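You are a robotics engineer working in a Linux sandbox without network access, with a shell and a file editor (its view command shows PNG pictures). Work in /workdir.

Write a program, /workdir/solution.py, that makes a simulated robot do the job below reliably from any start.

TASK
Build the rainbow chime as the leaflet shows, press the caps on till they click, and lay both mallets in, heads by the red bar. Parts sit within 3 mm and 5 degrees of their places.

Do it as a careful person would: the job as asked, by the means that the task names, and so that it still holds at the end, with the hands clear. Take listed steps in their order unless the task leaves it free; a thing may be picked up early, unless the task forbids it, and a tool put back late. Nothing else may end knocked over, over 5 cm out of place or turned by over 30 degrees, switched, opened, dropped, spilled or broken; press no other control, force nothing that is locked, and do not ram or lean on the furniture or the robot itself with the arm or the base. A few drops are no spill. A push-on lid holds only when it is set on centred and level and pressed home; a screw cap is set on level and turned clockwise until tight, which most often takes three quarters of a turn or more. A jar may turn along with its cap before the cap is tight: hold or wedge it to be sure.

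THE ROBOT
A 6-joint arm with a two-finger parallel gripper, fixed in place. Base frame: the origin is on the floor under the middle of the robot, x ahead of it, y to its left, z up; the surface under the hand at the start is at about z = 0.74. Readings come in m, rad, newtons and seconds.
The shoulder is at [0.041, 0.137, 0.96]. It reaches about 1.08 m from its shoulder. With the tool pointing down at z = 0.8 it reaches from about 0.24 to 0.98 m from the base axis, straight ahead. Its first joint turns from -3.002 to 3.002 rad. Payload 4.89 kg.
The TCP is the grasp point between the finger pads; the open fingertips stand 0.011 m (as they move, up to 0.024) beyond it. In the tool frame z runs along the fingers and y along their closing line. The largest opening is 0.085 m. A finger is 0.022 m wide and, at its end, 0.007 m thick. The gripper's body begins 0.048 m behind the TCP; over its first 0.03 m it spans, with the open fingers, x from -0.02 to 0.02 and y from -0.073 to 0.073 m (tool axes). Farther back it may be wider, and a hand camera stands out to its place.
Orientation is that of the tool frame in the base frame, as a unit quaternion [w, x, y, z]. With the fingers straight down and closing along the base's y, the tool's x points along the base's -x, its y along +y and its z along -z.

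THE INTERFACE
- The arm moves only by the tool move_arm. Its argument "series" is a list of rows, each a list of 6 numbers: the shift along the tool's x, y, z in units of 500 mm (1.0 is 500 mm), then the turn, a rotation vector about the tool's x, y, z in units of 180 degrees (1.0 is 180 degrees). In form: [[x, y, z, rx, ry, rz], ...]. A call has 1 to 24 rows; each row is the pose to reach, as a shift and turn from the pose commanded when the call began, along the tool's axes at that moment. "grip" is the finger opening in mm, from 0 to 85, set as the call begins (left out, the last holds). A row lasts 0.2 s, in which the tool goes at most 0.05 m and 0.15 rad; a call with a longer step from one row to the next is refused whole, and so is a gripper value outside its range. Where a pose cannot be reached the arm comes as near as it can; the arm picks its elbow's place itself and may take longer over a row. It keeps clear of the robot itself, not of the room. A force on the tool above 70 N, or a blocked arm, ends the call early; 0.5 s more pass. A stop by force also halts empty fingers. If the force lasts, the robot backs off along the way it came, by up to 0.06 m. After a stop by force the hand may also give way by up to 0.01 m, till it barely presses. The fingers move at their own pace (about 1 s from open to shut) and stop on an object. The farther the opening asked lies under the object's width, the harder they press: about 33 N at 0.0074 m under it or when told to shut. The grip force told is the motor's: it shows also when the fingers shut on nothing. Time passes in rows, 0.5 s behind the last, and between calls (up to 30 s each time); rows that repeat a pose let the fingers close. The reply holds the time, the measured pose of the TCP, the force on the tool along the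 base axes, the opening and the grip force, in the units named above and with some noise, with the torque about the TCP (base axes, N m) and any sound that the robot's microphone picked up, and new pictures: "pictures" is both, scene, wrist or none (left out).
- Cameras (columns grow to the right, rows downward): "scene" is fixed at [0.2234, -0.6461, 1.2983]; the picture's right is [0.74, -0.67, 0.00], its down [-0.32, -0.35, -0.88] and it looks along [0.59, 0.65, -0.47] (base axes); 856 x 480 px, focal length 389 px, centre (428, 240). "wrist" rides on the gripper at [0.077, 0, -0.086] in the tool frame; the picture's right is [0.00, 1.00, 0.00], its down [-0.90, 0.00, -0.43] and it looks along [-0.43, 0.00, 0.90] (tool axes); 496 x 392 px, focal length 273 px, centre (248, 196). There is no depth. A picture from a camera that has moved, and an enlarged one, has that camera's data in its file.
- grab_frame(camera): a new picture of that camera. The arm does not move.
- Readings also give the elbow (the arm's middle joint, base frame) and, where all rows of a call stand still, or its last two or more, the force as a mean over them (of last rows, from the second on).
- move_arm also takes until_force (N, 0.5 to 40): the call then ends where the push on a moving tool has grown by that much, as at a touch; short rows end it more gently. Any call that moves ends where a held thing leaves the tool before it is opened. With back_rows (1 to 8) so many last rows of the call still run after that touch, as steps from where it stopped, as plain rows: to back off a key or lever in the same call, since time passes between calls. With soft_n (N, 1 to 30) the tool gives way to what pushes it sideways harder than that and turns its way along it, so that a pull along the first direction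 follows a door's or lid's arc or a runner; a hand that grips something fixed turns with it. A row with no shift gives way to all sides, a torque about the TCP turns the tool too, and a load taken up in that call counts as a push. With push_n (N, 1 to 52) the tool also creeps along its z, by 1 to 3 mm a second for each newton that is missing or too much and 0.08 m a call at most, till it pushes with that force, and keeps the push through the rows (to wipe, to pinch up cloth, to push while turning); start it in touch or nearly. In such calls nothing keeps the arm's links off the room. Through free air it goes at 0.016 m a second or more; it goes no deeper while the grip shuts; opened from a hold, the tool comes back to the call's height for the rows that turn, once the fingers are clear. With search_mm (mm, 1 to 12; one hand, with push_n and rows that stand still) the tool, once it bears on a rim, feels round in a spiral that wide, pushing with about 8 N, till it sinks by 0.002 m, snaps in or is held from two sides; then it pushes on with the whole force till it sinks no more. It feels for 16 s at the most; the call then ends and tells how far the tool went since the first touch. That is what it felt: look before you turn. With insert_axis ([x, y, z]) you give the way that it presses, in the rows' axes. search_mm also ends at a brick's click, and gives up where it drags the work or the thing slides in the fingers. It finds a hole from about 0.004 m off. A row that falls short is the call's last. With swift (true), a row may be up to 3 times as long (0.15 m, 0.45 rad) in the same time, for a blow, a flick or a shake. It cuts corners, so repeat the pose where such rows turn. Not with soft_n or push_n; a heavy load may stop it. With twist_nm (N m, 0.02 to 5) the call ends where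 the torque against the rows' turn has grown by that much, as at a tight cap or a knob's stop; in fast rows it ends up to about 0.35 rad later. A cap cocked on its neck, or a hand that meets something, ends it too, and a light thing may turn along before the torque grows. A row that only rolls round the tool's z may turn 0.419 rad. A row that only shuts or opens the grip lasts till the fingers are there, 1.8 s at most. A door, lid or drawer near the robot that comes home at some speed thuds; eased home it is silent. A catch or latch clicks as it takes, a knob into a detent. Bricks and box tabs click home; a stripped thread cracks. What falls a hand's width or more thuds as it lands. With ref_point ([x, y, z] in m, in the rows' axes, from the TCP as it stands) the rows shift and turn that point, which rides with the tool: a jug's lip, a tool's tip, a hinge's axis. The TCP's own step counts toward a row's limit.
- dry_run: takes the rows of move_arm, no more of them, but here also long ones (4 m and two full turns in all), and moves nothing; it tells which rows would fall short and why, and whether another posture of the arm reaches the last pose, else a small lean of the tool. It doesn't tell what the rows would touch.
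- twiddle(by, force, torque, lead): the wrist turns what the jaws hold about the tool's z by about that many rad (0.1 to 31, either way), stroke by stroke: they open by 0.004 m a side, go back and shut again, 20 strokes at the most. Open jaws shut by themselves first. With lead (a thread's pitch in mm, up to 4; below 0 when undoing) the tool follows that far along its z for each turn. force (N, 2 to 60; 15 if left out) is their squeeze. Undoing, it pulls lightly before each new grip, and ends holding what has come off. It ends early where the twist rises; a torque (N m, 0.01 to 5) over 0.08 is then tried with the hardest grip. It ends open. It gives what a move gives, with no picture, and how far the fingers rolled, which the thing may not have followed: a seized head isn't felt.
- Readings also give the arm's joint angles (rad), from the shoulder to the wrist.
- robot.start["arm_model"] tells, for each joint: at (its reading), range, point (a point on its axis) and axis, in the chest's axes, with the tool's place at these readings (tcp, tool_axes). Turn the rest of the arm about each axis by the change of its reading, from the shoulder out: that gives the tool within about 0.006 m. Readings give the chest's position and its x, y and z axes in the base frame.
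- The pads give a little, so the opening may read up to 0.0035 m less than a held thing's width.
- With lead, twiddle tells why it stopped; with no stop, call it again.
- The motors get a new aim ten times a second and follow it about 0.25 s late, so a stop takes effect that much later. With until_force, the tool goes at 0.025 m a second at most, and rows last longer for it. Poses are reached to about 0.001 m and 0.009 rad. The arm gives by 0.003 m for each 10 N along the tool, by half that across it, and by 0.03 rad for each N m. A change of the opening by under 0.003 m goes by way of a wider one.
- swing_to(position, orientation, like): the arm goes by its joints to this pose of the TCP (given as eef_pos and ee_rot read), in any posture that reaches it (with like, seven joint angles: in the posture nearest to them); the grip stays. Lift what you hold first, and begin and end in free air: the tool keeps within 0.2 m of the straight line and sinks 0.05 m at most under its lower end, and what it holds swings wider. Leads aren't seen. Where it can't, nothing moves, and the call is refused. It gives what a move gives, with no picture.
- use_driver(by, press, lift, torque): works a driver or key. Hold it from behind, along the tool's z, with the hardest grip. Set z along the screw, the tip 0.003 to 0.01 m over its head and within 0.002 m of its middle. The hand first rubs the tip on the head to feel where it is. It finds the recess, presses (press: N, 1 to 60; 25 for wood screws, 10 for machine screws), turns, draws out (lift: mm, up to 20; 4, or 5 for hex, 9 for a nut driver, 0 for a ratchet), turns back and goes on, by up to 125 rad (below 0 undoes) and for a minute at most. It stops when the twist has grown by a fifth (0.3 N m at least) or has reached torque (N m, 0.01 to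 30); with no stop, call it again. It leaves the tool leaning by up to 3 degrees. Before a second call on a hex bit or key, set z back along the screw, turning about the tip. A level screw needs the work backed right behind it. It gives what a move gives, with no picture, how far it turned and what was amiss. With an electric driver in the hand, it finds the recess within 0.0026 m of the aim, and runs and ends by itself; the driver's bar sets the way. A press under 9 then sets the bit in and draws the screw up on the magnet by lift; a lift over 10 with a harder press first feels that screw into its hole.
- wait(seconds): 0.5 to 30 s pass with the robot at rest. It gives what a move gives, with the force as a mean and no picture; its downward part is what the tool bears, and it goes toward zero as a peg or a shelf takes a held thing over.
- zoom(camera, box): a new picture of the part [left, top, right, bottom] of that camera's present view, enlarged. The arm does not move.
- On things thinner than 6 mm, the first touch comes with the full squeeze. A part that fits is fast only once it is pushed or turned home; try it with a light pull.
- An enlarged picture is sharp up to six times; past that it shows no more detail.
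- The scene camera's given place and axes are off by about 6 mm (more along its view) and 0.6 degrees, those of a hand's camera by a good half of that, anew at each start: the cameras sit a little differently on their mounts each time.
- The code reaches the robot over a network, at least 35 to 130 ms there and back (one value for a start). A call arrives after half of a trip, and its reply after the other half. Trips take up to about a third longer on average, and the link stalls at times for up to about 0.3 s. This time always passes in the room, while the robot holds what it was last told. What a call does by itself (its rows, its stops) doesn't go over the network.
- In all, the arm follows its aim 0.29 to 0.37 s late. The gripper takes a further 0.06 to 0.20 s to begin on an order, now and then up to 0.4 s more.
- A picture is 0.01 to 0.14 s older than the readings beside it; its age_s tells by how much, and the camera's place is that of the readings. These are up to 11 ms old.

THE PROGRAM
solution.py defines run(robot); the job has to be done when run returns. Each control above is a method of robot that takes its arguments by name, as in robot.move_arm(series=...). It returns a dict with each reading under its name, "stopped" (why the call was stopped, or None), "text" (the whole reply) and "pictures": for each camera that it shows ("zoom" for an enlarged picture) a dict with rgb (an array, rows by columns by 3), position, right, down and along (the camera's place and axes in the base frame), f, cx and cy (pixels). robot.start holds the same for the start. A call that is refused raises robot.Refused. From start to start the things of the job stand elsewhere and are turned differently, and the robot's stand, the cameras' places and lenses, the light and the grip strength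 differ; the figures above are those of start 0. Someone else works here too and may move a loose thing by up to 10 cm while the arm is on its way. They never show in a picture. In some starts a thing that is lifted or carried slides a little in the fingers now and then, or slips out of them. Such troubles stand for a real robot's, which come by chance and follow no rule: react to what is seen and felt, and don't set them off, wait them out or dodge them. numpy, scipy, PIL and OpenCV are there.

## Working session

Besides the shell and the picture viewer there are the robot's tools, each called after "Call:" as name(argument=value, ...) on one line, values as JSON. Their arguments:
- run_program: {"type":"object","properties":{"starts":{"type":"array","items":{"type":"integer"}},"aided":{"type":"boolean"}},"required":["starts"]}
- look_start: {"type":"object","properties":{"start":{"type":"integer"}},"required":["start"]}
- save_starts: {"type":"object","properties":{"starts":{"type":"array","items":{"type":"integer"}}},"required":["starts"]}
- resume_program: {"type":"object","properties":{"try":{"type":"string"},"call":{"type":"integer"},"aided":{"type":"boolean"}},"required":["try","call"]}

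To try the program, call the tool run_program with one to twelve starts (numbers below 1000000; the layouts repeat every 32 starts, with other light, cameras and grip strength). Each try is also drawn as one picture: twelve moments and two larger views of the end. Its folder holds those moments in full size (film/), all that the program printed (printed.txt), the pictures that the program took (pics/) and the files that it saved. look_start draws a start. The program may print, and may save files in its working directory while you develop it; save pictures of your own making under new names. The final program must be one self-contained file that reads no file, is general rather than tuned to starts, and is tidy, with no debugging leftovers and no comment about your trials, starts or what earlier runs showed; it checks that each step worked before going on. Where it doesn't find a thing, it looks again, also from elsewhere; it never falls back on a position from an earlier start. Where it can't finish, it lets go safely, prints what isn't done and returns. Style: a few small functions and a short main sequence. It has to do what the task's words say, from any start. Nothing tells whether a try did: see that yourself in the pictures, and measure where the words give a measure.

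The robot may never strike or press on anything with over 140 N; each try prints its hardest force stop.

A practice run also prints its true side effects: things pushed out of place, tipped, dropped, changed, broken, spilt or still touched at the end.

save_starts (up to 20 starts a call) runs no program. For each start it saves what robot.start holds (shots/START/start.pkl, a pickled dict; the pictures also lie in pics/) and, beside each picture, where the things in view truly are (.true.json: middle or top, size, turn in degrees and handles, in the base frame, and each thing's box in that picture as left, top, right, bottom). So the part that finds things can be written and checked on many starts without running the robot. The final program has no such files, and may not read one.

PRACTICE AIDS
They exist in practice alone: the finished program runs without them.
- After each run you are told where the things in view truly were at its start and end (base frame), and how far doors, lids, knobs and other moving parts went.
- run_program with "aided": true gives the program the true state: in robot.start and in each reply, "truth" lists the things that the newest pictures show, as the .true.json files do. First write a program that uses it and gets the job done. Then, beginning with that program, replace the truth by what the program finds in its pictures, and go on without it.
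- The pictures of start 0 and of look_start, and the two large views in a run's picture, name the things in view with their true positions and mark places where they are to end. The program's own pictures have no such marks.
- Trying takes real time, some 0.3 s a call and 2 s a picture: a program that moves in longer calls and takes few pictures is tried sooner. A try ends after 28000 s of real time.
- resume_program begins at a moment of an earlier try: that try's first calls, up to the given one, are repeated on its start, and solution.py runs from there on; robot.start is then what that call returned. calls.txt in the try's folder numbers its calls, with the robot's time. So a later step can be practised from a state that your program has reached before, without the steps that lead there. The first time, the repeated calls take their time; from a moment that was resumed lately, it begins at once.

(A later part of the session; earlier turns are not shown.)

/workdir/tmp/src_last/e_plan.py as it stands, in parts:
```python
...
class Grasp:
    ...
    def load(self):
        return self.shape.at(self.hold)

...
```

```bash
cd /workdir; cat src/f_bench.py
```

```text
# ---------------------------------------------------------------- the bench: what is where

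SURVEY = [(520, -32, 0), (520, 0, 0), (520, 32, 0), (700, 26, 0), (700, 0, 0), (700, -26, 0),
          (800, -28, 20), (800, -12, 20), (800, 18, 20)]    # the hand's distance, heading and outward lean
SIGHTS = [(0, 0, 0), (0, 22, 0), (-55, 10, -14), (-100, 0, 12), (-40, -8, 14),
          (40, -8, -14), (100, 0, -12), (55, 10, 14)]       # the hand's yaw, lean and sideways lean
MIDDLE = np.array([780, 0, TABLE])
FLOORS = (0, 18, 32, 48)                                    # heights of table, base, rails and bars


class Unfinished(Exception):
    pass


class Bench:
    """Knows the base, the leaflet and the parts built in so far, and takes the hand round them."""

    def __init__(self, arm):
        self.arm, self.grasp, self.base, self.leaflet = arm, None, None, np.zeros((0, 3))
        self.views, self.leads, self.done, self.bumps = [], defaultdict(list), [], []

    @property
    def table(self):
        return TABLE if self.base is None else self.base[2, 3] - BASE.stand

    @property
    def centre(self):
        """The point of the table under the middle of the base."""
        return apply(self.base, -40 * Y - BASE.stand * Z)

    @property
    def load(self):
        return self.grasp.load if self.arm.holding else []

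    def screens(self, height):
        """The solids of the chime and of the held part that reach above this height."""
        solids = [solid for place in FIXTURES + self.done for solid in place.shape.at(self.base @ place.frame)]
        solids += [apply(self.arm.tool, solid) for solid in self.load]
        return [solid for solid in solids if solid[:, 2].max() > height + 3]

    def screens_of(self, shape, frame):
        return self.screens(frame[2, 3] + shape.size[2] / 2)

    def is_on_rest(self, shape, frame):
        return 5 < lowest(frame, shape.solids) - self.table < 15

    def obstacles(self):
        return np.vstack([self.leaflet] + [cloud(place.shape, self.base @ place.frame) for place in FIXTURES + self.done])

    def is_free(self, tool, hand, obstacles, margin):
        return (reachable(tool) and lowest(tool, hand) > self.table + .5 + margin
                and all(room > margin for room in clearances(tool, hand, obstacles)))

    def travel(self, tool, opening=85):
        """Go to above the pose, over the things on the table and round the leaflet. An empty hand opens."""
        arm, hand = self.arm, fingers(self.arm.opening) + BODY + self.load
        ends = [drawn_in(raised(end, max(self.table + 78 - lowest(end, hand), 0))) for end in (arm.aim, tool)]
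        room = min([30] + [min(clearances(end, hand, self.leaflet)) - 3 for end in ends])
        shares = np.linspace(0, 1, 9)
        for bulge in range(0, 300, 30):
            way = [drawn_in(pose(-X * bulge * min(1, 4 * share, 4 - 4 * share)) @ step)
                   for share, step in zip(shares, between(*ends, shares))]
            if min(min(clearances(step, hand, self.leaflet)) for step in way) > room:
                break
        if ends[0][2, 3] > arm.aim[2, 3] + 5 and not arm.move(ends[0]):
            return False
        return arm.move(*(way if bulge else ends)[1:], **({} if arm.holding else {"grip": float(opening)}))

    def outlook(self, point, distance, sights):
        """Go to the first of the sights that shows the point from this far, in reach and clear of the leaflet."""
        for yaw, lean, side in sights:
            tool = spin(Z, np.arctan2(point[1], point[0]) / DEG + yaw) @ DOWN @ spin(Y, -lean) @ spin(X, side)
            tool[:3, 3] = point - tool[:3, :3] @ (np.array([77, 0, -86]) + distance * np.array([-.24, 0, .97]))
            if reachable(tool) and min(clearances(tool, fingers(85) + BODY + self.load, self.leaflet)) > 25:
                return self.travel(tool)

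    def look(self, point, distance, sides=(0,)):
        self.outlook(point, distance, itertools.product((0, 25, -25, 60, -60), (0, 10, 20, 30, 40), sides))
        return self.arm.picture()

    def survey(self):
        self.views = []
        for distance, heading, lean in SURVEY:
            self.travel(spin(Z, heading) @ pose((distance, 0, 1060)) @ DOWN @ spin(Y, -lean))
            self.views.append(self.arm.picture())


# ---------------------------------------------------------------- finding the base and the leaflet

def fit_base(bench, view, spread, tries):
    return fit(BASE, view, bench.base, spread, tries, bench.screens(bench.base[2, 3] + 7), enough=.6)


def find_base(bench, views, centre, radius):
    """Spot the base in the views and measure it from nearer. Once known, it keeps its height and rough heading."""
    known, floor = bench.base, np.r_[centre[:2], bench.table + BASE.stand]
    spread = (8, 8, 6, .5, .5, 3) if known is None else (8, 8, .1, .02, .02, 3)
    for _, guess in spot(BASE, views, floor, radius)[:3]:
        view, fits = bench.look(apply(guess, -40 * Y), 340), []
        for frame in guess, guess @ pose(-80 * Y, Z * np.pi):
            if known is None or frame[:3, 0] @ known[:3, 0] > 0:
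                bench.base = frame
                fits.append(fit_base(bench, view, spread, 40))
        frame, support = best_of(fits)
        note("base", show(frame), [round(f[1], 2) for f in fits])  #D
        bench.base = frame if support > .45 else known
        if support > .45:
            return True
    return False


def follow_base(bench):
    """Measure the base anew from above, and look for it if it was moved."""
    frame, support = fit_base(bench, bench.look(bench.centre, 340), (1.5, 1.5, .1, .02, .02, .4), 12)
    note("overview", gap(bench.base, frame) / np.repeat([1, DEG], 3), round(support, 2))  #D
    if support > .55:
        bench.base = frame
    elif not find_base(bench, [bench.look(bench.centre, 420)], bench.centre, 160):
        bench.survey()
        if not find_base(bench, bench.views, MIDDLE, 350):
            raise Unfinished("the base is lost from sight")


def find_leaflet(bench):
    """The leaflet stands behind the base; unless it is seen, it is taken to stand right against it."""
    behind = np.array([apply(bench.base, BASE.corners)[:, 0].max() + 35, bench.base[1, 3], bench.table])
    seen = [frame for _, frame in spot(LEAFLET_FOOT, bench.views, behind, 100) if abs(frame[1, 0]) > .9]
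    foot = seen[0] if seen else pose(behind, Z * 90 * DEG)
    foot = foot @ spin(Z, 180 * (foot[0, 1] < 0))
    bench.leaflet = cloud(LEAFLET, foot @ pose(-15 * Y, X * 70 * DEG), 15)
    note("leaflet", len(seen), show(foot))  #D


def calibrate(bench):
    """Find the camera's true mount from views of the base at many angles. False if they do not agree."""
    seen = []
    for yaw, lean, side in SIGHTS:
        if bench.outlook(apply(bench.base, -25 * Y), 240, [(yaw, lean, side), (yaw, lean + 15, side)]):
            view = bench.arm.picture()
            frame, support = fit_base(bench, view, (5, 5, 4, .7, .7, 1), 40)
            note("calib", yaw, show(frame), round(support, 2))  #D
            if support > .45:
                seen.append(match(BASE, frame, view, view.hidden(bench.screens(bench.base[2, 3] + 7)), 2))
    if len(seen) < 5:
        return False
    level = pose(bench.base[:3, 3], Z * np.arctan2(bench.base[1, 0], bench.base[0, 0]))
    step, spread = np.zeros(12), np.array([9, 9, 9, 1e-3, 1e-3, .03] + [9] * 3 + [.02] * 3)
    for slack in (20, 5, 1, .4, .4):
        step = solve(seen, lambda s: nudged(level, s[:6]), step, spread, slack)
    miss = np.median(abs(misses(seen, nudged(level, step[:6]), step[6:])))
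    note("mount", step[6:9], step[9:] * 1e3, "base", show(nudged(level, step[:6])), "median px", round(miss, 3))  #D
    if miss < .3:
        bench.base = nudged(level, step[:6])
        bench.arm.mount[:] = bench.arm.mount @ pose(step[6:9], step[9:])
    return miss < .3


def get_bearings(bench):
    for _ in range(4):
        bench.base = None
        bench.survey()
        if find_base(bench, bench.views, MIDDLE, 350):
            find_leaflet(bench)
            if calibrate(bench):
                return find_leaflet(bench)
    raise Unfinished("the base was not found")


# ---------------------------------------------------------------- finding a loose part

def is_buried(shape, frame, obstacles):
    """Whether a good part of the shape's footprint lies under the obstacles."""
    points = apply(inv(frame), obstacles)
    over = (abs(points[:, :2]) < shape.size[:2] / 2).all(1) & (points[:, 2] > 0)
    return over.sum() * 5 ** 2 > .3 * shape.size[:2].prod()


def candidates(bench, shape, views, centre, radius, floors=FLOORS):
    """Rough poses, best first, of the parts of this shape that are neither built in nor noted for later."""
    built = [bench.base @ place.frame for place in bench.done if place.shape is shape]
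    screens, obstacles = [solid for frame in built for solid in shape.at(frame)], bench.obstacles()
    found = [(score + .1 * (floor == shape.stand), frame) for floor in {shape.stand, *floors}
             for score, frame in spot(shape, views, np.r_[centre[:2], bench.table + floor], radius, screens)]
    found = [(score, frame) for score, frame in sorted(found, key=lambda item: -item[0])
             if is_apart(frame[:3, 3], bench.leads[shape]) and not is_buried(shape, frame, obstacles)]
    note("spot", shape.name, [(round(s, 2), *f[:3, 3].round()) for s, f in found[:8]])  #D
    return [frame for _, frame in found]


def is_apart(point, others):
    return all(norm((point - other)[:2]) > 18 for other in others)


def is_loose(bench, shape, frame):
    """Whether a loose part can lie so: not in the table, not in the base and not at a filled place."""
    in_base = (abs(apply(inv(bench.base), frame[:3, 3]) - (0, -40, -15)) < (*BASE.size[:2] / 2 + 1, 15)).all()
    return (lowest(frame, shape.solids) > bench.table - 4.5 and not in_base
            and not any(is_at(shape, frame, bench.base @ place.frame, 6) for place in bench.done))


def inspect(bench, shape, point, sides):
    """Look at the point from two sides. Gives the pose of the loose part there, a wide view and near ones, or None."""
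    wides, nears = [], []
    for side in sides:
        wides.append(bench.look(point, max(220, 1.45 * shape.size[0]), (side, -side)))
        guesses = candidates(bench, shape, wides, point, 40)
        guesses.sort(key=lambda frame: norm((frame[:3, 3] - point)[:2]) > 25)
        if not guesses:
            return None
        point = guesses[0][:3, 3]
        nears.append(bench.arm.picture(apply(guesses[0], shape.corners * 1.15)))
    frame, support = recognise(shape, nears, guesses[:3], partial(bench.screens_of, shape))
    if shape is not CAP:
        support *= min(colour_share(shape, frame, view) for view in wides)
    note("inspect", shape.name, show(frame), round(support, 2))  #D
    if support > shape.sure and is_loose(bench, shape, frame):
        return frame, wides[0], nears


def leads(bench, shape):
    """Points where a loose part may lie: those of the last survey, then the base and those of new surveys."""
    noted = bench.leads[shape]
    left = sum(place.shape is shape and place not in bench.done for step in STEPS for place in step)
    for spare in (0, 2, 6):
        if spare:
            yield bench.centre
            bench.survey()
        if not noted:
            found = [frame[:3, 3] for frame in candidates(bench, shape, bench.views, MIDDLE, 560, ())[:left + spare]]
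            noted += found if spare else sorted(found, key=norm)
        while noted:
            yield noted.pop(0)


def find(bench, shape, points):
    """What inspect gives for the first loose part of this shape at or round one of the points; or None."""
    noted = bench.leads[shape]
    for point in points:
        found, tried = inspect(bench, shape, point, (0, 22)), []
        for frame in [] if found else candidates(bench, shape, [bench.look(point, 400)], point, 170):
            if not found and len(tried) < 3 and is_apart(frame[:3, 3], tried):
                tried.append(frame[:3, 3])
                found = inspect(bench, shape, tried[-1], (8, -18))
        if found:
            noted[:] = [lead for lead in noted if is_apart(lead, [found[0][:3, 3]])]
            return found


def fallen_cap(bench, lost):
    """The point between the rails, in the base's frame, where a cap shows or over which one was lost; or None."""
    grid, screens = box(range(-140, 141, 2), range(-20, 21, 2), [8]).reshape(-1, 21, 3), bench.screens(bench.base[2, 3] + 17)
    views = [bench.look(bench.base[:3, 3], 260, [side]) for side in (-25, 0, 25)]
    maps = [from_above([view], [likeness(view, SHADED_WHITE)], apply(bench.base, grid), screens) for view in views]
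    white = cv2.blur(np.max(maps, axis=0), (5, 5))
    note("channel", round(white.max(), 2), grid.reshape(-1, 3)[white.argmax()])  #D
    if white.max() > .3:
        return grid.reshape(-1, 3)[white.argmax()]
    along, across, _ = apply(inv(bench.base), lost)
    return np.array([along, 0, 8]) if abs(along) < 150 and abs(across) < 45 else None


def is_at(shape, frame, goal, tolerance):
    """Whether the part is within so many mm, and twice as many degrees, of the goal."""
    gaps = [gap(goal @ turn, frame) * (1, 1, 1, 1, 1, shape is not CAP) for turn in shape.turns]
    return any(norm(miss[:3]) < tolerance and norm(miss[3:]) < 2 * tolerance * DEG for miss in gaps)


def is_seated(bench, place):
    """Whether the part is seen at its place, from where the hand is or else from nearer."""
    shape, goal, fits = place.shape, bench.base @ place.frame, []
    for nearer in (False, True):
        if nearer:
            bench.look(goal[:3, 3], max(220, shape.size[0]))
        view = bench.arm.picture(apply(goal, shape.corners))
        fits.append(best_twin(shape, [view], fit(shape, view, goal, (1.5, 1.5, .5, 1, 1, 1), 10, enough=.55)))
        frame, support = fits[-1]
        note("seated", gap(goal, frame) / np.repeat([1, DEG], 3), round(support, 2), shape.name)  #D
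        if support > .5 and is_at(shape, frame, goal, 2.5):
            return True
    frame, support = best_of(fits)
    return support > .36 and is_at(shape, frame, goal, 2.5)
```

```bash
cd /workdir; ls runs/024_start73; awk '$2>755 && $2<1190' runs/024_start73/notes.txt | cut -c1-170 | grep -v -E "entry|felt|pressed|sunk|base check" | head -120
```

```text
calls.txt
film
film.png
log.pkl
notes.txt
pics
printed.txt
solution.py
```

```bash
cd /workdir; grep -n -E "^cap +(7[4-9][0-9]|[89][0-9][0-9]|1[01][0-9][0-9])\." runs/024_start73/notes.txt | cut -c1-190 | grep -v -E "entry|felt|pressed|sunk|base check|seated" | awk 'NR<=14 || NR>50' | head -90
```

```text
(no output)
```

View /workdir/runs/024_start73/film.png

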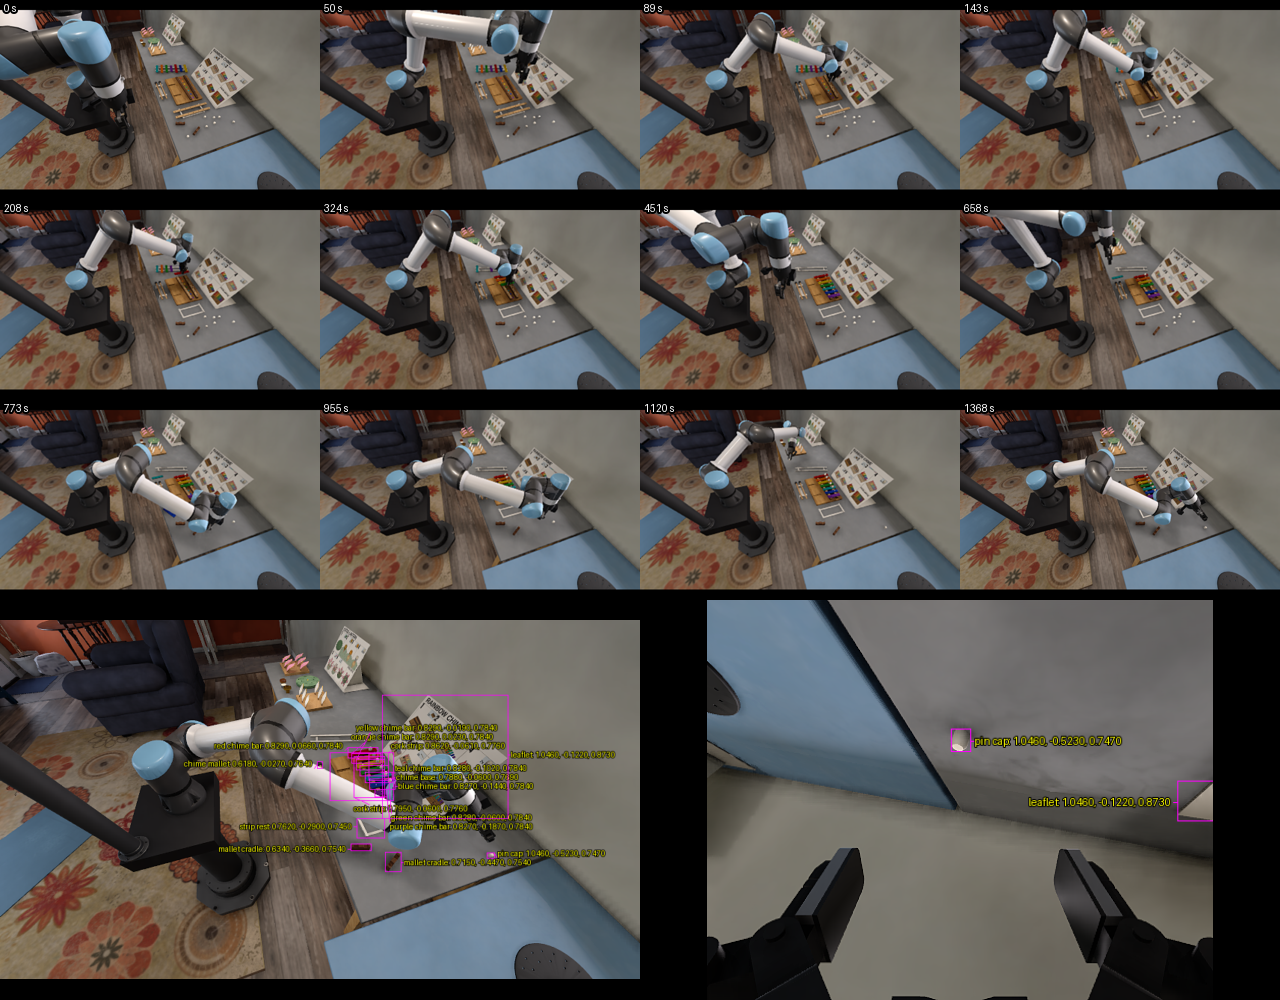

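```bash
cd /workdir; head -3 runs/024_start73/notes.txt | cut -c1-200; grep -n "TROUBLE" runs/024_start73/notes.txt | cut -c1-60 | sed -n '6,10p'
```

```text
  24.4 c20 p10 base [827.7 -60.9 758.3  -0.2  -0.2 -91. ] [0.61, 0.85]
  24.4 c20 p10 leaflet 6 [ 972.1 -126.9  740.3    0.     0.   -90. ]
  26.6 c22 p11 calib 0 [828.5 -60.3 758.3  -0.2  -0.1 -91. ] 0.85
226: 778.6 c581 p221 TROUBLE cap 14.8 [ 798.8 -437.2  785.  
315:1062.8 c796 p292 TROUBLE cap 26.0 [ 972.2 -447.3  792.7 
321:1067.9 c803 p296 TROUBLE cap 85.1 [ 939.2 -522.2  884.4 
332:1111.2 c825 p306 TROUBLE cap 14.9 [ 947.6 -383.6  789.1 
355:1176.5 c870 p320 TROUBLE cap 84.9 [ 992.2 -485.2  854.3 
```

```bash
cd /workdir; cat dev/odd.py dev/w4.py dev/w11.py; cat dev/tail.py
```

```text
import sys,re,glob,numpy as np
def nums(s): return [float(x) for x in re.findall(r'-?\d+\.?\d*(?:e-?\d+)?',s)]
W=int(sys.argv[2]) if len(sys.argv)>2 else 125
for d in sorted(glob.glob(f'/workdir/runs/{sys.argv[1]}*/notes.txt')):
    print('==',d.split('/')[-2]); part=''; low=0
    for l in open(d):
        w=l.split(); 
        if len(w)<4 or not w[1].startswith('c'): print(l[:150].rstrip()); continue
        k=w[3]; n=nums(' '.join(w[4:])); odd=k in('TROUBLE','STOP','HEARD','felt','CRASH','blocked','!','park','DROP','end','FAILED')
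        if k=='STOP' and 'it sank' in l: odd=False
        if k=='plan': part=w[4]; odd='False' in l or len(n)<3 or n[-1]>14
        if k=='base' and w[4]!='check': odd=float(w[0])>50
        if k=='base' and w[4]=='check': odd=max(map(abs,n[:2]))>1.2 or n[6]<.5
        if k=='overview': odd=max(map(abs,n[:2]))>1 or n[6]<.6
        if k=='hold': odd=max(map(abs,n[3:6]))>2.5 or abs(n[1])>4 or abs(n[2])>2 or n[-2]<.5
        if k=='pregrasp': odd=max(map(abs,n[:2]))>2 or n[3]<.5
        if k=='seated': odd=max(map(abs,n[:3]))>1.8 or n[6]<.45
        if k=='inspect':
            odd=.36<n[-1]<.55; low+=n[-1]<=.36
        if k=='pressed': odd='snap' not in l
        if k=='end': l=l.strip()+f' low inspects {low}'
        if odd: print(part[:6].ljust(6),re.sub(r' +',' ',l.strip())[:W])
from t import *
ims=[]
for a in sys.argv[1:]:
    run,*ids=a.split(':'); L,F,V=newlog(run)
    for i in ids:
        fs=[f for f in F if int(i) in f['views']]
        if fs:
            f=max(fs,key=lambda f:f['out'][1]+.1*(len(f['views'])>1)); v=V(int(i),f['mount'])
            ims.append(overlay(v,SH[f['shape']],f['out'][0],f['screens'],txt=f"{run[4:]} p{i} {f['by']} {f['out'][1]:.2f}",size=(372,294)))
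        else: ims.append(overlay(V(int(i)),txt=f'{run[4:]} p{i}',size=(372,294)))
save('m',ims,4)
from t import *
from types import SimpleNamespace as NS
import re
# redo an inspection from its logged pictures
for a in sys.argv[1:]:
    run,name,*ps=a.split(':'); L,F,V=newlog(run); shape=[s for n,s in SH.items() if n.startswith(name)][0]
    for p in map(int,ps):
        b=Bench(NS(holding=False,tool=np.eye(4))); b.base=[f for f in F if f['shape']=='base' and f['out'][1]>.5 and f['views'][0]<p][-1]['out'][0]
        k=[i for i,s in enumerate(STEPS) if any(q.shape is shape for q in s)][0]; b.done=[q for s in STEPS[:k] for q in s]
        W,N=[V(p-3),V(p-1)],[V(p-2),V(p)]
        pt=[f for f in F if f['views']==[p-2,p]][0]['guess'][:3,3]
        g=candidates(b,shape,W,pt,40); g.sort(key=lambda f: norm((f[:3,3]-pt)[:2])>25)
        T,s=recognise(shape,N,g[:3],partial(b.screens_of,shape)); sh=min(colour_share(shape,T,v) for v in W)
        around=clutter(b,shape,T,W[0]); place=[q for q in STEPS[k] if q.shape is shape][0]
        d=tilt(T)<35 and plan(b,shape,T,around,place,0); g=d or plan(b,shape,T,around,None,0)
        print(run,p,T[:3,3].round(),round(tilt(T)),'fit %.2f share %.2f -> %.2f'%(s,sh,s*sh),'direct' if d else 'aside' if g else 'none',g and (round(g.cost),g.hold[:3,3].round()),'way',way_out(b,shape,T,around).round())


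# ---- development only
import pickle, time, traceback, sys
np.set_printoptions(precision=2, suppress=True, linewidth=250, legacy='1.25')
LOG, NOTES_, FITS, STATE = [], [], [], {'t': 0, 'pics': 0}
def show(T):
    return np.r_[T[:3, 3], Rotation.from_matrix(T[:3, :3]).as_euler('xyz', degrees=True)].round(1)
def note(*a):
    NOTES_.append(f"{STATE['t']:6.1f} c{len(LOG) - 1} p{STATE['pics'] - 1} " + ' '.join(str(x) for x in a))
_view_init = View.__init__
def _vi(self, *a):
    _view_init(self, *a); self.id = STATE['pics'] - 1
View.__init__ = _vi
_POOL = {}
def _share(screens):
    return [_POOL.setdefault(x.tobytes(), np.float32(x)) for x in screens]
def _keepfit(shape, views, guess, spread, tries, screens, out, by, **k):
    if by not in ('fit_all', '<listcomp>') or 'axes' in k:
        FITS.append(dict(shape=shape.name, views=[v.id for v in views], guess=guess, spread=spread, tries=tries, screens=_share(screens), k=k, out=out,
                         mount=views[0].mount.copy(), by=by))
    return out
_fit, _fit_all = fit, fit_all
def fit(shape, view, guess, spread, tries, screens=(), **k):
    return _keepfit(shape, [view], guess, spread, tries, screens, _fit(shape, view, guess, spread, tries, screens, **k), sys._getframe(1).f_code.co_name, **k)
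def fit_all(shape, views, guess, spread, tries, screens=()):
    return _keepfit(shape, views, guess, spread, tries, screens, _fit_all(shape, views, guess, spread, tries, screens), sys._getframe(1).f_code.co_name)
class Spy:
    def __init__(s, robot):
        s.r, s.start, s.Refused = robot, robot.start, robot.Refused
        s.keep('start', {}, robot.start)
    def keep(s, name, k, r):
        d = {a: b for a, b in r.items() if a not in ('pictures', 'text')}
        d['call'], d['args'] = name, k
        d['pictures'] = {c: {**p, 'rgb': cv2.imencode('.jpg', p['rgb'], [cv2.IMWRITE_JPEG_QUALITY, 96, cv2.IMWRITE_JPEG_SAMPLING_FACTOR, cv2.IMWRITE_JPEG_SAMPLING_FACTOR_444])[1]} for c, p in r.get('pictures', {}).items() if c != 'scene'}
        STATE['pics'] += len(d['pictures']); STATE['t'] = r.get('clock', STATE['t']); LOG.append(d)
        if r.get('stopped') and 'as much as was asked' not in r['stopped']: note('STOP', r['stopped'][:150])
        if r.get('heard') and r['heard'] != 'snap': note('HEARD', r['heard'])
    def __getattr__(s, name):
        def call(**k):
            r = getattr(s.r, name)(**k); s.keep(name, k, r); return r
        return call
_run = run
def run(robot):
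    t = time.process_time()
    try: _run(Spy(robot))
    except Exception: note('CRASH', traceback.format_exc()); print(traceback.format_exc()[-600:])
    finally:
        note('end cpu', round(time.process_time() - t))
        pickle.dump((LOG, FITS), open('log.pkl', 'wb')); open('notes.txt', 'w').write('\n'.join(NOTES_) + '\n')
        print('troubles', sum('TROUBLE' in n for n in NOTES_), 'calls', len(LOG))
```

```bash
cd /workdir; sed -n '295,366p' runs/024_start73/notes.txt | cut -c1-170 | grep -v -E "entry|felt|pressed|sunk|base check|seated"; grep -n "spot cap" runs/024_start73/notes.txt | head -2 | cut -c1-330
```

```text
1017.2 c762 p280 spot cap [(0.6, 930.0, -402.0, 747.0), (0.58, 952.0, -384.0, 747.0), (0.4, 918.0, -398.0, 765.0), (0.37, 938.0, -380.0, 765.0), (0.31, 910.0, -396.0, 779
1019.0 c765 p282 spot cap [(0.59, 930.0, -400.0, 747.0), (0.56, 952.0, -382.0, 747.0), (0.35, 938.0, -382.0, 765.0), (0.34, 918.0, -400.0, 765.0), (0.18, 904.0, -392.0, 7
1019.0 c766 p283 inspect cap [ 928.  -400.3  748.1   -0.    -0.1   -1.5] 0.78
1019.0 c766 p283 plan cap True [ 925.5 -400.9  767.8   -0.   -18.    13.5] [-0.26  0.97  0.  ] 1.0 2.1
1023.4 c769 p284 pregrasp [-0.08 -0.25 -0.54] 0.82 [ 0.38 -0.1  -0.87  0.06  0.06  1.41] 0.79
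1032.0 c775 p284 gripped 14.5 24.0 [-0.08 -0.4  -1.54] [0.4 0.5 1.8]
1033.5 c777 p285 hold [0.1  0.45 0.03] [ 0.74 -0.08 -0.58] [0.69] 0.69 14.5
1039.0 c782 p287 hold [ 0.01  0.05 -0.01] [-0.05  0.03  0.09] [0.77] 0.77 14.5
1055.2 c789 p288 spot cap [(0.52, 1004.0, -466.0, 747.0), (0.34, 988.0, -460.0, 765.0), (0.27, 976.0, -456.0, 779.0), (0.2, 960.0, -448.0, 795.0)]
1057.2 c792 p290 spot cap [(0.39, 1006.0, -466.0, 747.0), (0.26, 988.0, -462.0, 765.0), (0.14, 978.0, -456.0, 779.0), (0.1, 958.0, -450.0, 795.0)]
1057.2 c793 p291 inspect cap [ 999.9 -463.8  748.1    0.2   -0.2   -0.5] 0.77
1057.2 c793 p291 plan cap True [ 992.  -459.2  767.1    0.3  -40.   -30.7] [0.5  0.87 0.  ] 4.9 9.2
1062.8 c796 p292 pregrasp [ 0.31 -1.96  0.06] 0.08 [-0.05  0.    0.05 -0.04 -0.04  3.62] 0.5
1062.8 c796 p292 TROUBLE cap 26.0 [ 972.2 -447.3  792.7    0.2  -39.9  -30.4]
1065.9 c799 p293 spot cap [(0.27, 1012.0, -505.0, 779.0), (0.25, 992.0, -491.0, 795.0)]
1067.9 c802 p295 spot cap [(0.3, 1058.0, -527.0, 747.0), (0.27, 1030.0, -519.0, 765.0), (0.14, 1006.0, -523.0, 779.0), (0.11, 1012.0, -501.0, 779.0), (0.11, 992.0, -491.0
1067.9 c803 p296 inspect cap [1047.  -523.6  747.2   -0.8    0.1 -162.4] 0.59
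1067.9 c803 p296 plan cap True
1067.9 c803 p296 plan cap False
1067.9 c803 p296 TROUBLE cap 85.1 [ 939.2 -522.2  884.4   22.   -39.8  -26.6]
1079.8 c805 p297 spot cap [(0.26, 984.0, -504.0, 795.0), (0.17, 1010.0, -510.0, 779.0)]
1081.8 c808 p299 spot cap [(0.15, 1008.0, -514.0, 779.0), (0.14, 998.0, -480.0, 795.0), (0.14, 986.0, -500.0, 795.0), (0.13, 1030.0, -516.0, 765.0), (0.08, 1016.0, -496.0
1081.8 c809 p300 inspect cap [1003.4 -510.1  781.4   -0.2   -0.3   -3. ] 0.15
1086.9 c811 p301 spot cap [(0.6, 954.0, -386.0, 747.0), (0.48, 1050.0, -526.0, 747.0), (0.46, 944.0, -386.0, 765.0), (0.42, 936.0, -388.0, 779.0), (0.37, 928.0, -390.0, 7
1089.0 c813 p302 spot cap [(0.59, 954.0, -386.0, 747.0), (0.39, 942.0, -384.0, 765.0), (0.32, 932.0, -384.0, 779.0), (0.23, 922.0, -382.0, 795.0)]
1090.6 c816 p304 spot cap [(0.61, 954.0, -386.0, 747.0), (0.41, 942.0, -386.0, 765.0), (0.32, 932.0, -386.0, 779.0), (0.22, 920.0, -386.0, 795.0)]
1090.6 c817 p305 inspect cap [ 952.  -385.4  746.9   81.2   88.3  138.4] 0.63
1090.6 c817 p305 plan cap False [ 947.2 -383.2  768.8   13.4    5.8 -121.5] [-0.26 -0.97 -0.  ] 3.0 40.5
1103.3 c820 p306 pregrasp [-0.32  0.38 -0.39] 0.85 [-0.62  0.46 -0.25 -0.25  0.21  0.01] 0.76
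1109.6 c824 p306 gripped 14.9 23.6 [-0.1  -0.22 -0.19] [ 0.5  0.8 -0.2]
1111.2 c825 p306 TROUBLE cap 14.9 [ 947.6 -383.6  789.1   13.4    5.7 -121.3]
1111.2 c825 p306 park [605.2 371.6 763.8   0.   55.   60. ] part [ 596.4  356.3  749.6   12.6   39.1 -100.5] 41
1125.9 c830 p306 parked [-0.13 -0.01  0.93] [-1.3  0.4  2.9]
1132.9 c835 p307 spot cap [(0.55, 604.0, 366.0, 747.0), (0.37, 600.0, 364.0, 765.0), (0.3, 598.0, 364.0, 779.0), (0.24, 596.0, 362.0, 795.0)]
1134.8 c838 p309 spot cap [(0.58, 604.0, 364.0, 747.0), (0.37, 598.0, 366.0, 765.0), (0.25, 594.0, 366.0, 779.0), (0.12, 638.0, 320.0, 779.0), (0.1, 596.0, 358.0, 795.0),
1134.8 c839 p310 inspect cap [602.6 364.5 747.    0.   -0.1   0.9] 0.79
1134.8 c839 p310 plan cap True [602.6 364.5 764.5  -0.1   0.   60.9] [-0.87  0.5   0.  ] 0.2 0.4
1139.0 c842 p311 pregrasp [-0.27  0.26 -0.09] 0.78 [-0.26  0.04  0.32  0.18  0.07 -1.4 ] 0.79
1146.8 c847 p311 gripped 14.6 24.0 [-0.14  0.34 -0.22] [ 0.4 -0.6 -0.2]
1148.3 c849 p312 hold [ 0.01  0.18 -0.02] [-0.35 -0.11  0.53] [0.7] 0.7 14.6
1154.9 c854 p314 hold [ 0.02 -0.12  0.05] [ 0.1   0.02 -0.18] [0.76] 0.76 14.6
1168.3 c861 p314 spot cap [(0.57, 952.0, -384.0, 747.0), (0.55, 892.0, -396.0, 747.0), (0.55, 630.0, -446.0, 747.0), (0.51, 870.0, -434.0, 747.0), (0.48, 932.0, -404.0, 7
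1171.7 c863 p315 spot cap []
1173.8 c865 p316 spot cap [(0.51, 1050.0, -526.0, 747.0), (0.42, 844.0, -256.0, 747.0), (0.4, 846.0, -322.0, 747.0), (0.37, 1038.0, -516.0, 765.0), (0.37, 848.0, -294.0, 
1173.8 c866 p317 spot cap [(0.52, 1050.0, -526.0, 747.0), (0.38, 1038.0, -516.0, 765.0), (0.36, 1028.0, -508.0, 779.0), (0.32, 1018.0, -500.0, 795.0)]
1176.5 c869 p319 spot cap [(0.49, 1054.0, -528.0, 747.0), (0.32, 1028.0, -516.0, 765.0), (0.18, 1004.0, -508.0, 779.0)]
1176.5 c870 p320 inspect cap [1045.8 -523.1  748.1   -0.3   -0.2   -5.6] 0.77
1176.5 c870 p320 plan cap True
1176.5 c870 p320 plan cap False
1176.5 c870 p320 TROUBLE cap 84.9 [ 992.2 -485.2  854.3  -17.8  -39.9   -2. ]
1184.4 c872 p321 spot cap [(0.33, 1059.0, -529.0, 747.0), (0.3, 1027.0, -513.0, 765.0), (0.25, 1003.0, -503.0, 779.0), (0.18, 979.0, -491.0, 795.0)]
1186.4 c875 p323 spot cap [(0.49, 1055.0, -529.0, 747.0), (0.32, 1027.0, -515.0, 765.0), (0.26, 1007.0, -505.0, 779.0), (0.15, 981.0, -493.0, 795.0)]
1186.4 c876 p324 inspect cap [1047.1 -523.8  747.1   -0.    -0.1    0.7] 0.75
1186.4 c876 p324 plan cap True
1186.4 c876 p324 plan cap False
1186.4 c876 p324 TROUBLE cap 85.1 [ 971.7 -463.   871.2  -22.2  -40.    -1.5]
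1194.9 c878 p325 spot cap [(0.31, 1012.0, -505.0, 779.0), (0.24, 992.0, -495.0, 795.0), (0.15, 1024.0, -513.0, 765.0), (0.13, 1038.0, -521.0, 765.0)]
1196.8 c881 p327 spot cap [(0.16, 1024.0, -519.0, 765.0), (0.15, 992.0, -493.0, 795.0), (0.14, 1012.0, -507.0, 779.0), (0.13, 1038.0, -517.0, 765.0), (0.13, 980.0, -515.0
1196.8 c882 p328 inspect cap [1015.2 -505.3  771.4    0.1   -0.2    1.1] 0.2
1201.8 c884 p329 spot cap [(0.49, 1050.0, -527.0, 747.0), (0.36, 1036.0, -519.0, 765.0), (0.34, 1024.0, -513.0, 779.0), (0.3, 1012.0, -505.0, 795.0), (0.23, 956.0, -321.0
1201.8 c885 p330 spot cap [(0.49, 1050.0, -527.0, 747.0), (0.35, 1036.0, -519.0, 765.0), (0.33, 1024.0, -513.0, 779.0), (0.28, 1012.0, -505.0, 795.0)]
139: 470.4 c341 p124 spot cap [(0.57, 648.0, -464.0, 747.0), (0.55, 892.0, -396.0, 747.0), (0.52, 832.0, -370.0, 747.0), (0.51, 802.0, -440.0, 747.0), (0.51, 870.0, -434.0, 747.0), (0.48, 1006.0, -468.0, 747.0), (0.47, 932.0, -404.0, 747.0), (0.45, 680.0, -322.0, 747.0)]
140: 476.5 c343 p125 spot cap [(0.59, 648.0, -462.0, 747.0), (0.39, 644.0, -460.0, 765.0), (0.32, 642.0, -460.0, 779.0), (0.25, 638.0, -458.0, 795.0)]
```

```bash
cd /workdir; cat > dev/far.py <<'E'
import glob,re,numpy as np
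best={}
for d in sorted(glob.glob('runs/0*/notes.txt')):
    s=int(d.split('start')[1].split('/')[0]); r=[]
    for l in open(d):
        m=re.search(r'inspect (cap|cradle) \[\s*(\S+)\s+(\S+)\s.*\] (\S+)',l)
        if m and float(m[4])>.55: r.append(round(float(np.hypot(float(m[2])-60,float(m[3])))))
    if len(r)>=7: best.setdefault(s%32,[]).append((s,sorted(set(r))[-2:]))
for k in sorted(best): print(k,best[k][:5])
E
python dev/far.py | cut -c1-170; python dev/odd.py 024 130 | grep -E "==|TROUBLE|STOP|park" | grep -v -E "TROUBLE cap 8[45]" | head -48
```

```text
0 [(0, [839, 849]), (32, [849, 902])]
1 [(1, [851, 897]), (33, [873, 895]), (33, [873, 895]), (33, [873, 896]), (65, [873, 896])]
2 [(2, [926, 982]), (34, [925, 980]), (34, [926, 981]), (34, [926, 980]), (66, [926, 981])]
3 [(3, [836, 927]), (35, [836, 927]), (35, [917, 926]), (35, [836, 927]), (67, [836, 927])]
4 [(4, [836, 949]), (36, [940, 947]), (68, [836, 948])]
5 [(5, [951, 1018]), (37, [951, 1018]), (37, [951, 1018]), (69, [951, 1018])]
6 [(6, [913, 921]), (38, [921, 999]), (38, [913, 921]), (70, [913, 921])]
7 [(7, [878, 937]), (39, [878, 936]), (39, [878, 937]), (71, [878, 937]), (71, [878, 937])]
8 [(8, [742, 783]), (8, [742, 783]), (40, [762, 783]), (72, [742, 783])]
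9 [(9, [956, 1048]), (41, [986, 1048]), (73, [1118, 1119])]
10 [(10, [858, 880]), (10, [858, 895]), (42, [880, 882]), (74, [895, 915])]
11 [(11, [864, 968]), (11, [864, 967]), (43, [865, 968]), (43, [865, 967]), (43, [865, 968])]
12 [(12, [969, 978]), (44, [968, 977])]
13 [(13, [874, 906]), (45, [874, 906])]
14 [(14, [996, 1009])]
15 [(15, [921, 932])]
== 024_start66
red    185.6 c134 p52 STOP stopped in row 12: the held thing left the tool; the commanded pose is now the measured one
red    185.6 c134 p52 TROUBLE red bar 0.1 [745.9 107.9 842.1 -0.2 0. 25.1]
teal   364.0 c259 p89 TROUBLE teal bar 35.5 [602.4 369.5 827.2 -0.2 0.3 97.5]
cradle 816.5 c602 p208 TROUBLE cradle 24.8 [ 574. -273.9 827.4 -0.9 0.2 -51.4]
== 024_start67
== 024_start69
== 024_start70
orange 223.8 c162 p60 TROUBLE orange bar 0.0 [622.7 340.6 842.2 -0.5 6.6 101.1]
cap    656.5 c477 p162 TROUBLE cap 26.0 [ 867. -252.2 819.3 0.3 -0.2 -25.1]
cap    677.9 c491 p167 TROUBLE cap 14.7 [ 874.3 -233.6 787.2 1.7 -39.8 -104.3]
cap    677.9 c491 p167 park [ 565.2 -251. 766.3 0. 30. -40. ] part [ 553.3 -241. 750.3 -10.6 17.7 108.3] 21
== 024_start71
red    185.5 c139 p52 TROUBLE red bar 2.5 [768.6 408.9 841.4 -1.6 6. 83.1]
== 024_start72
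orange 225.2 c167 p60 STOP stopped in row 10: the held thing left the tool; the commanded pose is now the measured one
orange 225.2 c167 p60 TROUBLE orange bar 0.0 [710.3 278.8 844.3 -1.8 -4.5 25.5]
== 024_start73
cork   111.2 c80 p31 STOP stopped in row 6: the held thing left the tool; the commanded pose is now the measured one
cork   114.6 c82 p31 TROUBLE cork strip 27.0 [ 762.6 -312.2 839.4 -0.9 0.2 0.1]
cap    530.3 c383 p138 STOP stopped in row 9: the held thing left the tool; the commanded pose is now the measured one
cap    530.3 c383 p138 TROUBLE cap 0.1 [ 853.3 -106.9 841.4 -0. 0.5 -9.9]
teal   615.2 c454 p174 TROUBLE teal bar 36.1 [ 826.8 -102.1 852. 0.3 0.1 -0.6]
teal   638.2 c474 p179 TROUBLE teal bar 24.7 [ 826.7 -102.7 813.5 0.8 0.2 -0.5]
teal   638.2 c474 p179 park [630.5 164.2 766.6 0. 6. 0. ] part [628.3 164.2 748.9 -0. 5.6 -0. ] 6
blue   696.5 c517 p193 TROUBLE blue bar 24.8 [ 827. -144.5 823.2 0.8 0.1 -1.1]
blue   696.5 c517 p193 park [ 596.9 -252.9 764.8 0. 6. -60. ] part [ 596.3 -251.8 748.3 0. 5.4 -60. ] 5
cap    778.6 c581 p221 TROUBLE cap 14.8 [ 798.8 -437.2 785. -0. 0.1 -45.2]
cap    778.6 c581 p221 park [ 628.4 -443.9 765. -0. -0. -60. ] part [ 628.3 -443.8 746.9 -0.2 -0.2 -15. ] 0
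cap    1062.8 c796 p292 TROUBLE cap 26.0 [ 972.2 -447.3 792.7 0.2 -39.9 -30.4]
cap    1111.2 c825 p306 TROUBLE cap 14.9 [ 947.6 -383.6 789.1 13.4 5.7 -121.3]
cap    1111.2 c825 p306 park [605.2 371.6 763.8 0. 55. 60. ] part [ 596.4 356.3 749.6 12.6 39.1 -100.5] 41
== 024_start75
teal   345.6 c242 p84 TROUBLE teal bar 0.1 [654.5 446.4 840.3 -2.1 0.2 81.4]
blue   404.6 c285 p97 TROUBLE blue bar 36.2 [897.7 405.4 827.9 -4. -6. 81.5]
purple 462.7 c326 p110 STOP stopped in row 5: the held thing left the tool; the commanded pose is now the measured one
purple 465.8 c328 p110 TROUBLE purple bar 36.1 [801.6 425.7 829.3 -2. -0.1 81.2]
```

```bash
cd /workdir; for d in runs/00[89]_* runs/010_* runs/020_* runs/024_*; do echo -n "$(basename $d | sed 's/start//'):$(grep -E 'TROUBLE [a-z ]+ [0-2]\.[0-9] |left the tool' $d/notes.txt | awk '{print int($1/8)}' | uniq | wc -l) "; done; echo; grep -B7 -A3 -m1 "TROUBLE" runs/024_start70/notes.txt | cut -c1-150; grep -B6 -A1 -m2 "TROUBLE" runs/024_start66/notes.txt | tail -8 | cut -c1-150; grep -B5 "TROUBLE cradle" runs/024_start66/notes.txt | cut -c1-150
```

```text
008_0:0 008_1:0 008_2:0 008_4:0 009_10:1 009_11:1 009_12:0 009_13:0 009_14:0 009_15:0 009_3:0 009_5:0 009_6:0 009_7:0 009_8:0 009_9:0 010_10:0 010_11:0 010_8:0 020_65:4 020_68:0 020_71:0 020_74:0 024_66:1 024_67:0 024_69:0 024_70:1 024_71:1 024_72:1 024_73:2 024_75:2 
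 204.3 c146 p55 spot orange bar [(0.99, 624.0, 340.0, 753.0), (0.87, 626.0, 342.0, 743.0), (0.84, 622.0, 340.0, 761.0), (0.73, 618.0, 344.0, 775.0), (
 206.3 c149 p57 spot orange bar [(1.01, 624.0, 340.0, 753.0), (0.87, 622.0, 340.0, 761.0), (0.81, 628.0, 340.0, 743.0), (0.76, 616.0, 344.0, 775.0), (
 206.3 c150 p58 inspect orange bar [623.2 340.5 753.9  -0.3  -0.4 101.2] 0.81
 206.3 c150 p58 plan orange bar True [622.9 341.3 773.6  -0.3   6.  101.1] [0. 1. 0.] 0.2 1.2
 211.6 c153 p59 pregrasp [ 0.02  0.11 -0.13] 0.85 [ 0.03  0.02 -0.15 -0.56  0.43 -0.08] 0.87
 220.6 c159 p59 gripped 25.2 25.5 [0.46 0.07 0.23] [ 0.3 -0.2  0. ]
 222.3 c161 p60 hold [-0.01  0.25 -0.03] [-0.11  0.01  0.71] [0.85] 0.85 25.2
 223.8 c162 p60 TROUBLE orange bar 0.0 [622.7 340.6 842.2  -0.5   6.6 101.1]
 226.8 c164 p61 spot orange bar [(0.97, 622.0, 341.0, 753.0), (0.82, 622.0, 337.0, 761.0), (0.8, 624.0, 343.0, 743.0), (0.73, 618.0, 339.0, 775.0), (0
 228.8 c167 p63 spot orange bar [(0.99, 622.0, 341.0, 753.0), (0.85, 620.0, 341.0, 761.0), (0.81, 626.0, 339.0, 743.0), (0.74, 616.0, 339.0, 775.0), (
 228.8 c168 p64 inspect orange bar [621.8 340.2 753.1  -0.2   0.2 103.9] 0.77
 344.5 c244 p85 spot teal bar [(1.05, 604.0, 370.0, 753.0), (0.91, 602.0, 370.0, 761.0), (0.89, 606.0, 372.0, 743.0), (0.8, 600.0, 364.0, 775.0), (0.6
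 346.5 c247 p87 spot teal bar [(1.05, 604.0, 370.0, 753.0), (0.91, 602.0, 370.0, 761.0), (0.83, 608.0, 370.0, 743.0), (0.79, 596.0, 372.0, 775.0), (0.
 346.5 c248 p88 inspect teal bar [603.8 369.7 753.4  -0.2  -0.   97.8] 0.86
 346.5 c248 p88 plan teal bar True [603.7 369.7 771.1  -0.2   0.   97.8] [0. 1. 0.] 0.0 0.8
 351.7 c251 p89 pregrasp [-0.48 -0.1   0.19] 0.84 [-0.12 -0.1  -0.29 -0.06  0.05 -0.  ] 0.86
 359.2 c256 p89 gripped 24.8 27.4 [ 0.09  0.03 -0.17] [-0.3  1.2  0.5]
 364.0 c259 p89 TROUBLE teal bar 35.5 [602.4 369.5 827.2  -0.2   0.3  97.5]
 367.9 c262 p90 spot teal bar [(1.05, 605.0, 369.0, 753.0), (0.91, 603.0, 371.0, 761.0), (0.9, 609.0, 371.0, 743.0), (0.81, 601.0, 363.0, 775.0), (0.6
 797.4 c588 p206 spot cradle [(1.01, 574.0, -276.0, 753.0), (0.78, 572.0, -270.0, 771.0), (0.52, 570.0, -266.0, 785.0), (0.29, 568.0, -260.0, 801.0), 
 797.4 c589 p207 inspect cradle [ 572.4 -274.8  753.     0.3   -0.1  128.6] 0.64
 797.4 c589 p207 plan cradle True [ 572.5 -274.7  772.2   -0.3    0.   -51.4] [-0. -1. -0.] 0.1 0.1
 801.9 c592 p208 pregrasp [ 0.12 -0.24  0.07] 0.63 [ 0.05 -0.09  0.04  0.21 -0.05 -0.04] 0.66
 812.0 c599 p208 gripped 14.0 28.0 [ 0.46  0.4  -0.18] [1.  0.8 0.2]
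 816.5 c602 p208 TROUBLE cradle 24.8 [ 574.  -273.9  827.4   -0.9    0.2  -51.4]
```

```bash
cd /workdir; for d in runs/00[89]_* runs/010_*; do echo -n "$(basename $d | sed 's/start//'):$(grep -c TROUBLE $d/notes.txt) "; done; echo; cat > dev/calls.py <<'E'
import pickle,sys,numpy as np
np.set_printoptions(precision=1,suppress=True,linewidth=200)
for a in sys.argv[1:]:
    run,lo,hi=a.split(':'); L,F=pickle.load(open(f'/workdir/runs/{run}/log.pkl','rb')); print('==',run)
    for i in range(int(lo),int(hi)+1):
        d=L[i]; k=dict(d['args']); n=len(k.pop('series',[]))
        print(i,round(d.get('clock',0),1),d['call'],n,k if d['call']=='move_arm' else '',np.array(d.get('eef_pos',[0]))*1000,d.get('ft_force'),d.get('width'),d.get('grip_force'),(d.get('stopped') or '')[:70],d.get('heard',''))
E
python dev/calls.py 024_start66:255:259 024_start66:598:602 024_start70:159:162 024_start75:282:285 024_start75:324:328
```

```text
008_0:1 008_1:2 008_2:0 008_4:1 009_10:1 009_11:2 009_12:0 009_13:0 009_14:0 009_15:0 009_3:0 009_5:0 009_6:1 009_7:0 009_8:0 009_9:1 010_10:3 010_11:2 010_8:0 
== 024_start66
255 357.8 move_arm 9 {'until_force': 10} [603.7 369.4 770.8] [-0.6, -0.6, -0.6] 0.0358 0.1  
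256 359.2 move_arm 1 {'grip': 0.0} [603.8 369.5 771. ] [-0.3, 1.2, 0.5] 0.0248 27.4  
257 360.9 move_arm 5 {'until_force': 8} [604.  369.5 792.9] [-0.3, -0.3, -0.1] 0.0119 1.2  
258 362.5 move_arm 1 {'grip': 35.9} [604.  369.5 792.9] [0.1, 0.2, 0.0] 0.0355 0.0  
259 364.0 move_arm 4 {} [602.4 369.5 827.2] [0.6, -0.8, -0.3] 0.0355 0.0  
== 024_start66
598 810.7 move_arm 9 {'until_force': 10} [ 572.9 -274.8  772.4] [0.0, 0.2, -0.7] 0.025 0.1  
599 812.0 move_arm 1 {'grip': 0.0} [ 572.6 -274.   772.4] [1.0, 0.8, 0.2] 0.014 28.0  
600 813.6 move_arm 4 {'until_force': 8} [ 572.8 -274.8  792.8] [-0.4, -0.8, -0.1] 0.0052 1.5  
601 814.9 move_arm 1 {'grip': 24.6} [ 572.8 -274.8  792.8] [0.5, 0.1, 0.7] 0.0248 0.1  
602 816.5 move_arm 4 {} [ 574.  -273.9  827.4] [0.1, -0.2, -0.7] 0.0248 0.0  
== 024_start70
159 220.6 move_arm 1 {'grip': 0.0} [622.7 340.9 773.3] [0.3, -0.2, 0.0] 0.0252 25.5  
160 222.3 move_arm 5 {'until_force': 8} [623.2 341.7 795. ] [0.5, 0.5, -0.5] 0.0252 25.6  
161 0 grab_frame 0  [0] None None None  
162 223.8 move_arm 3 {} [622.7 340.6 842.2] [-0.5, 0.2, 0.6] 0.0 15.8  
== 024_start75
282 400.1 move_arm 1 {'grip': 0.0} [901.3 409.4 773. ] [-0.1, 0.6, -0.7] 0.0251 28.6  
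283 401.8 move_arm 5 {'until_force': 8} [900.7 408.8 794.6] [0.1, 0.3, 0.2] 0.0002 22.7  
284 403.1 move_arm 1 {'grip': 35.9} [900.7 408.9 794.6] [-0.5, 0.0, 0.2] 0.0362 0.1  
285 404.6 move_arm 4 {} [897.7 405.4 827.9] [0.1, -0.2, -0.3] 0.0362 0.2  
== 024_start75
324 459.4 move_arm 9 {'until_force': 10} [803.2 424.4 770.9] [0.2, -0.6, -0.2] 0.0364 0.0  
325 460.7 move_arm 1 {'grip': 0.0} [803.3 424.4 771.1] [-0.3, 0.4, 0.4] 0.0255 28.6  
326 462.7 move_arm 5 {'until_force': 8} [803.1 425.4 794. ] [0.3, -0.6, 0.1] 0.0 20.8 stopped in row 5: the held thing left the tool; the commanded pose is  
327 464.3 move_arm 1 {'grip': 35.9} [803.1 425.4 794.1] [0.4, 0.7, -0.1] 0.0361 0.1  
328 465.8 move_arm 4 {} [801.6 425.7 829.3] [0.5, 0.2, -0.6] 0.0361 0.1  
```

```bash
cd /workdir; cat > dev/slips.py <<'E'
import pickle,sys,glob,numpy as np
out=[]
for d in sorted(glob.glob('/workdir/runs/0*/log.pkl')):
    if d.split('/')[-2][:3]<sys.argv[1]: continue
    try: L=pickle.load(open(d,'rb'))[0]
    except Exception: continue
    held=False; n=s=0; w=0
    for c in L:
        if 'width' not in c: continue
        h=c['grip_force']>5 and c['width']>.0025
        g=c['args'].get('grip')
        if h and not held: n+=1
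        if held and not h and g is None: s+=1
        held=h
    out.append(f"{d.split('/')[-2].replace('start','')}:{s}/{n}")
print(' '.join(out))
E
python dev/slips.py 008; grep -h "plan green" runs/009_start6/notes.txt runs/024_start70/notes.txt; grep -h -A3 "plan green" runs/009_start6/notes.txt runs/024_start70/notes.txt | grep gripped
```

```text
008_0:0/18 008_1:0/17 008_4:0/17 009_10:1/16 009_12:0/20 009_13:0/20 009_3:0/20 009_7:0/20 009_8:0/20 011_32:0/0 011_33:0/5 012_35:0/21 012_36:1/23 013_32:0/6 013_33:0/1 014_32:0/25 014_33:0/3 015_33:0/27 015_35:0/31 015_37:3/31 015_38:0/31 016_33:0/32 016_39:0/19 016_40:2/3 016_41:0/31 017_33:0/30 017_40:0/21 017_42:0/22 017_43:0/24 018_39:0/29 018_43:0/18 019_43:0/28 020_65:3/23 020_68:0/20 020_71:1/8 020_74:0/20 021_34:0/28 021_37:0/25 021_44:0/27 021_71:0/25 022_34:0/26 022_38:0/27 022_45:0/28 022_71:1/5 023_33:0/3 023_36:0/4 023_38:0/3 023_41:0/3 023_46:0/3 023_71:0/6 024_66:3/23 024_67:0/20 024_69:0/20 024_70:2/23 024_71:1/21 024_72:1/21 024_73:3/24 024_75:3/23
 243.3 c158 p55 plan green bar [672.2 350.6 772.7  -0.5  -0.  100.9] 0.0 24.9
 307.5 c221 p80 plan green bar True [670.9 349.6 772.3  -4.3  -0.  101.1] [0. 1. 0.] 0.5 1.0
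 256.0 c166 p56 gripped 24.7 25.7 [-0.1  -0.09 -0.33]
 320.5 c229 p81 gripped 25.3 25.9 [ 0.31 -0.24 -0.48] [ 0.5 -0.5  0.2]
```

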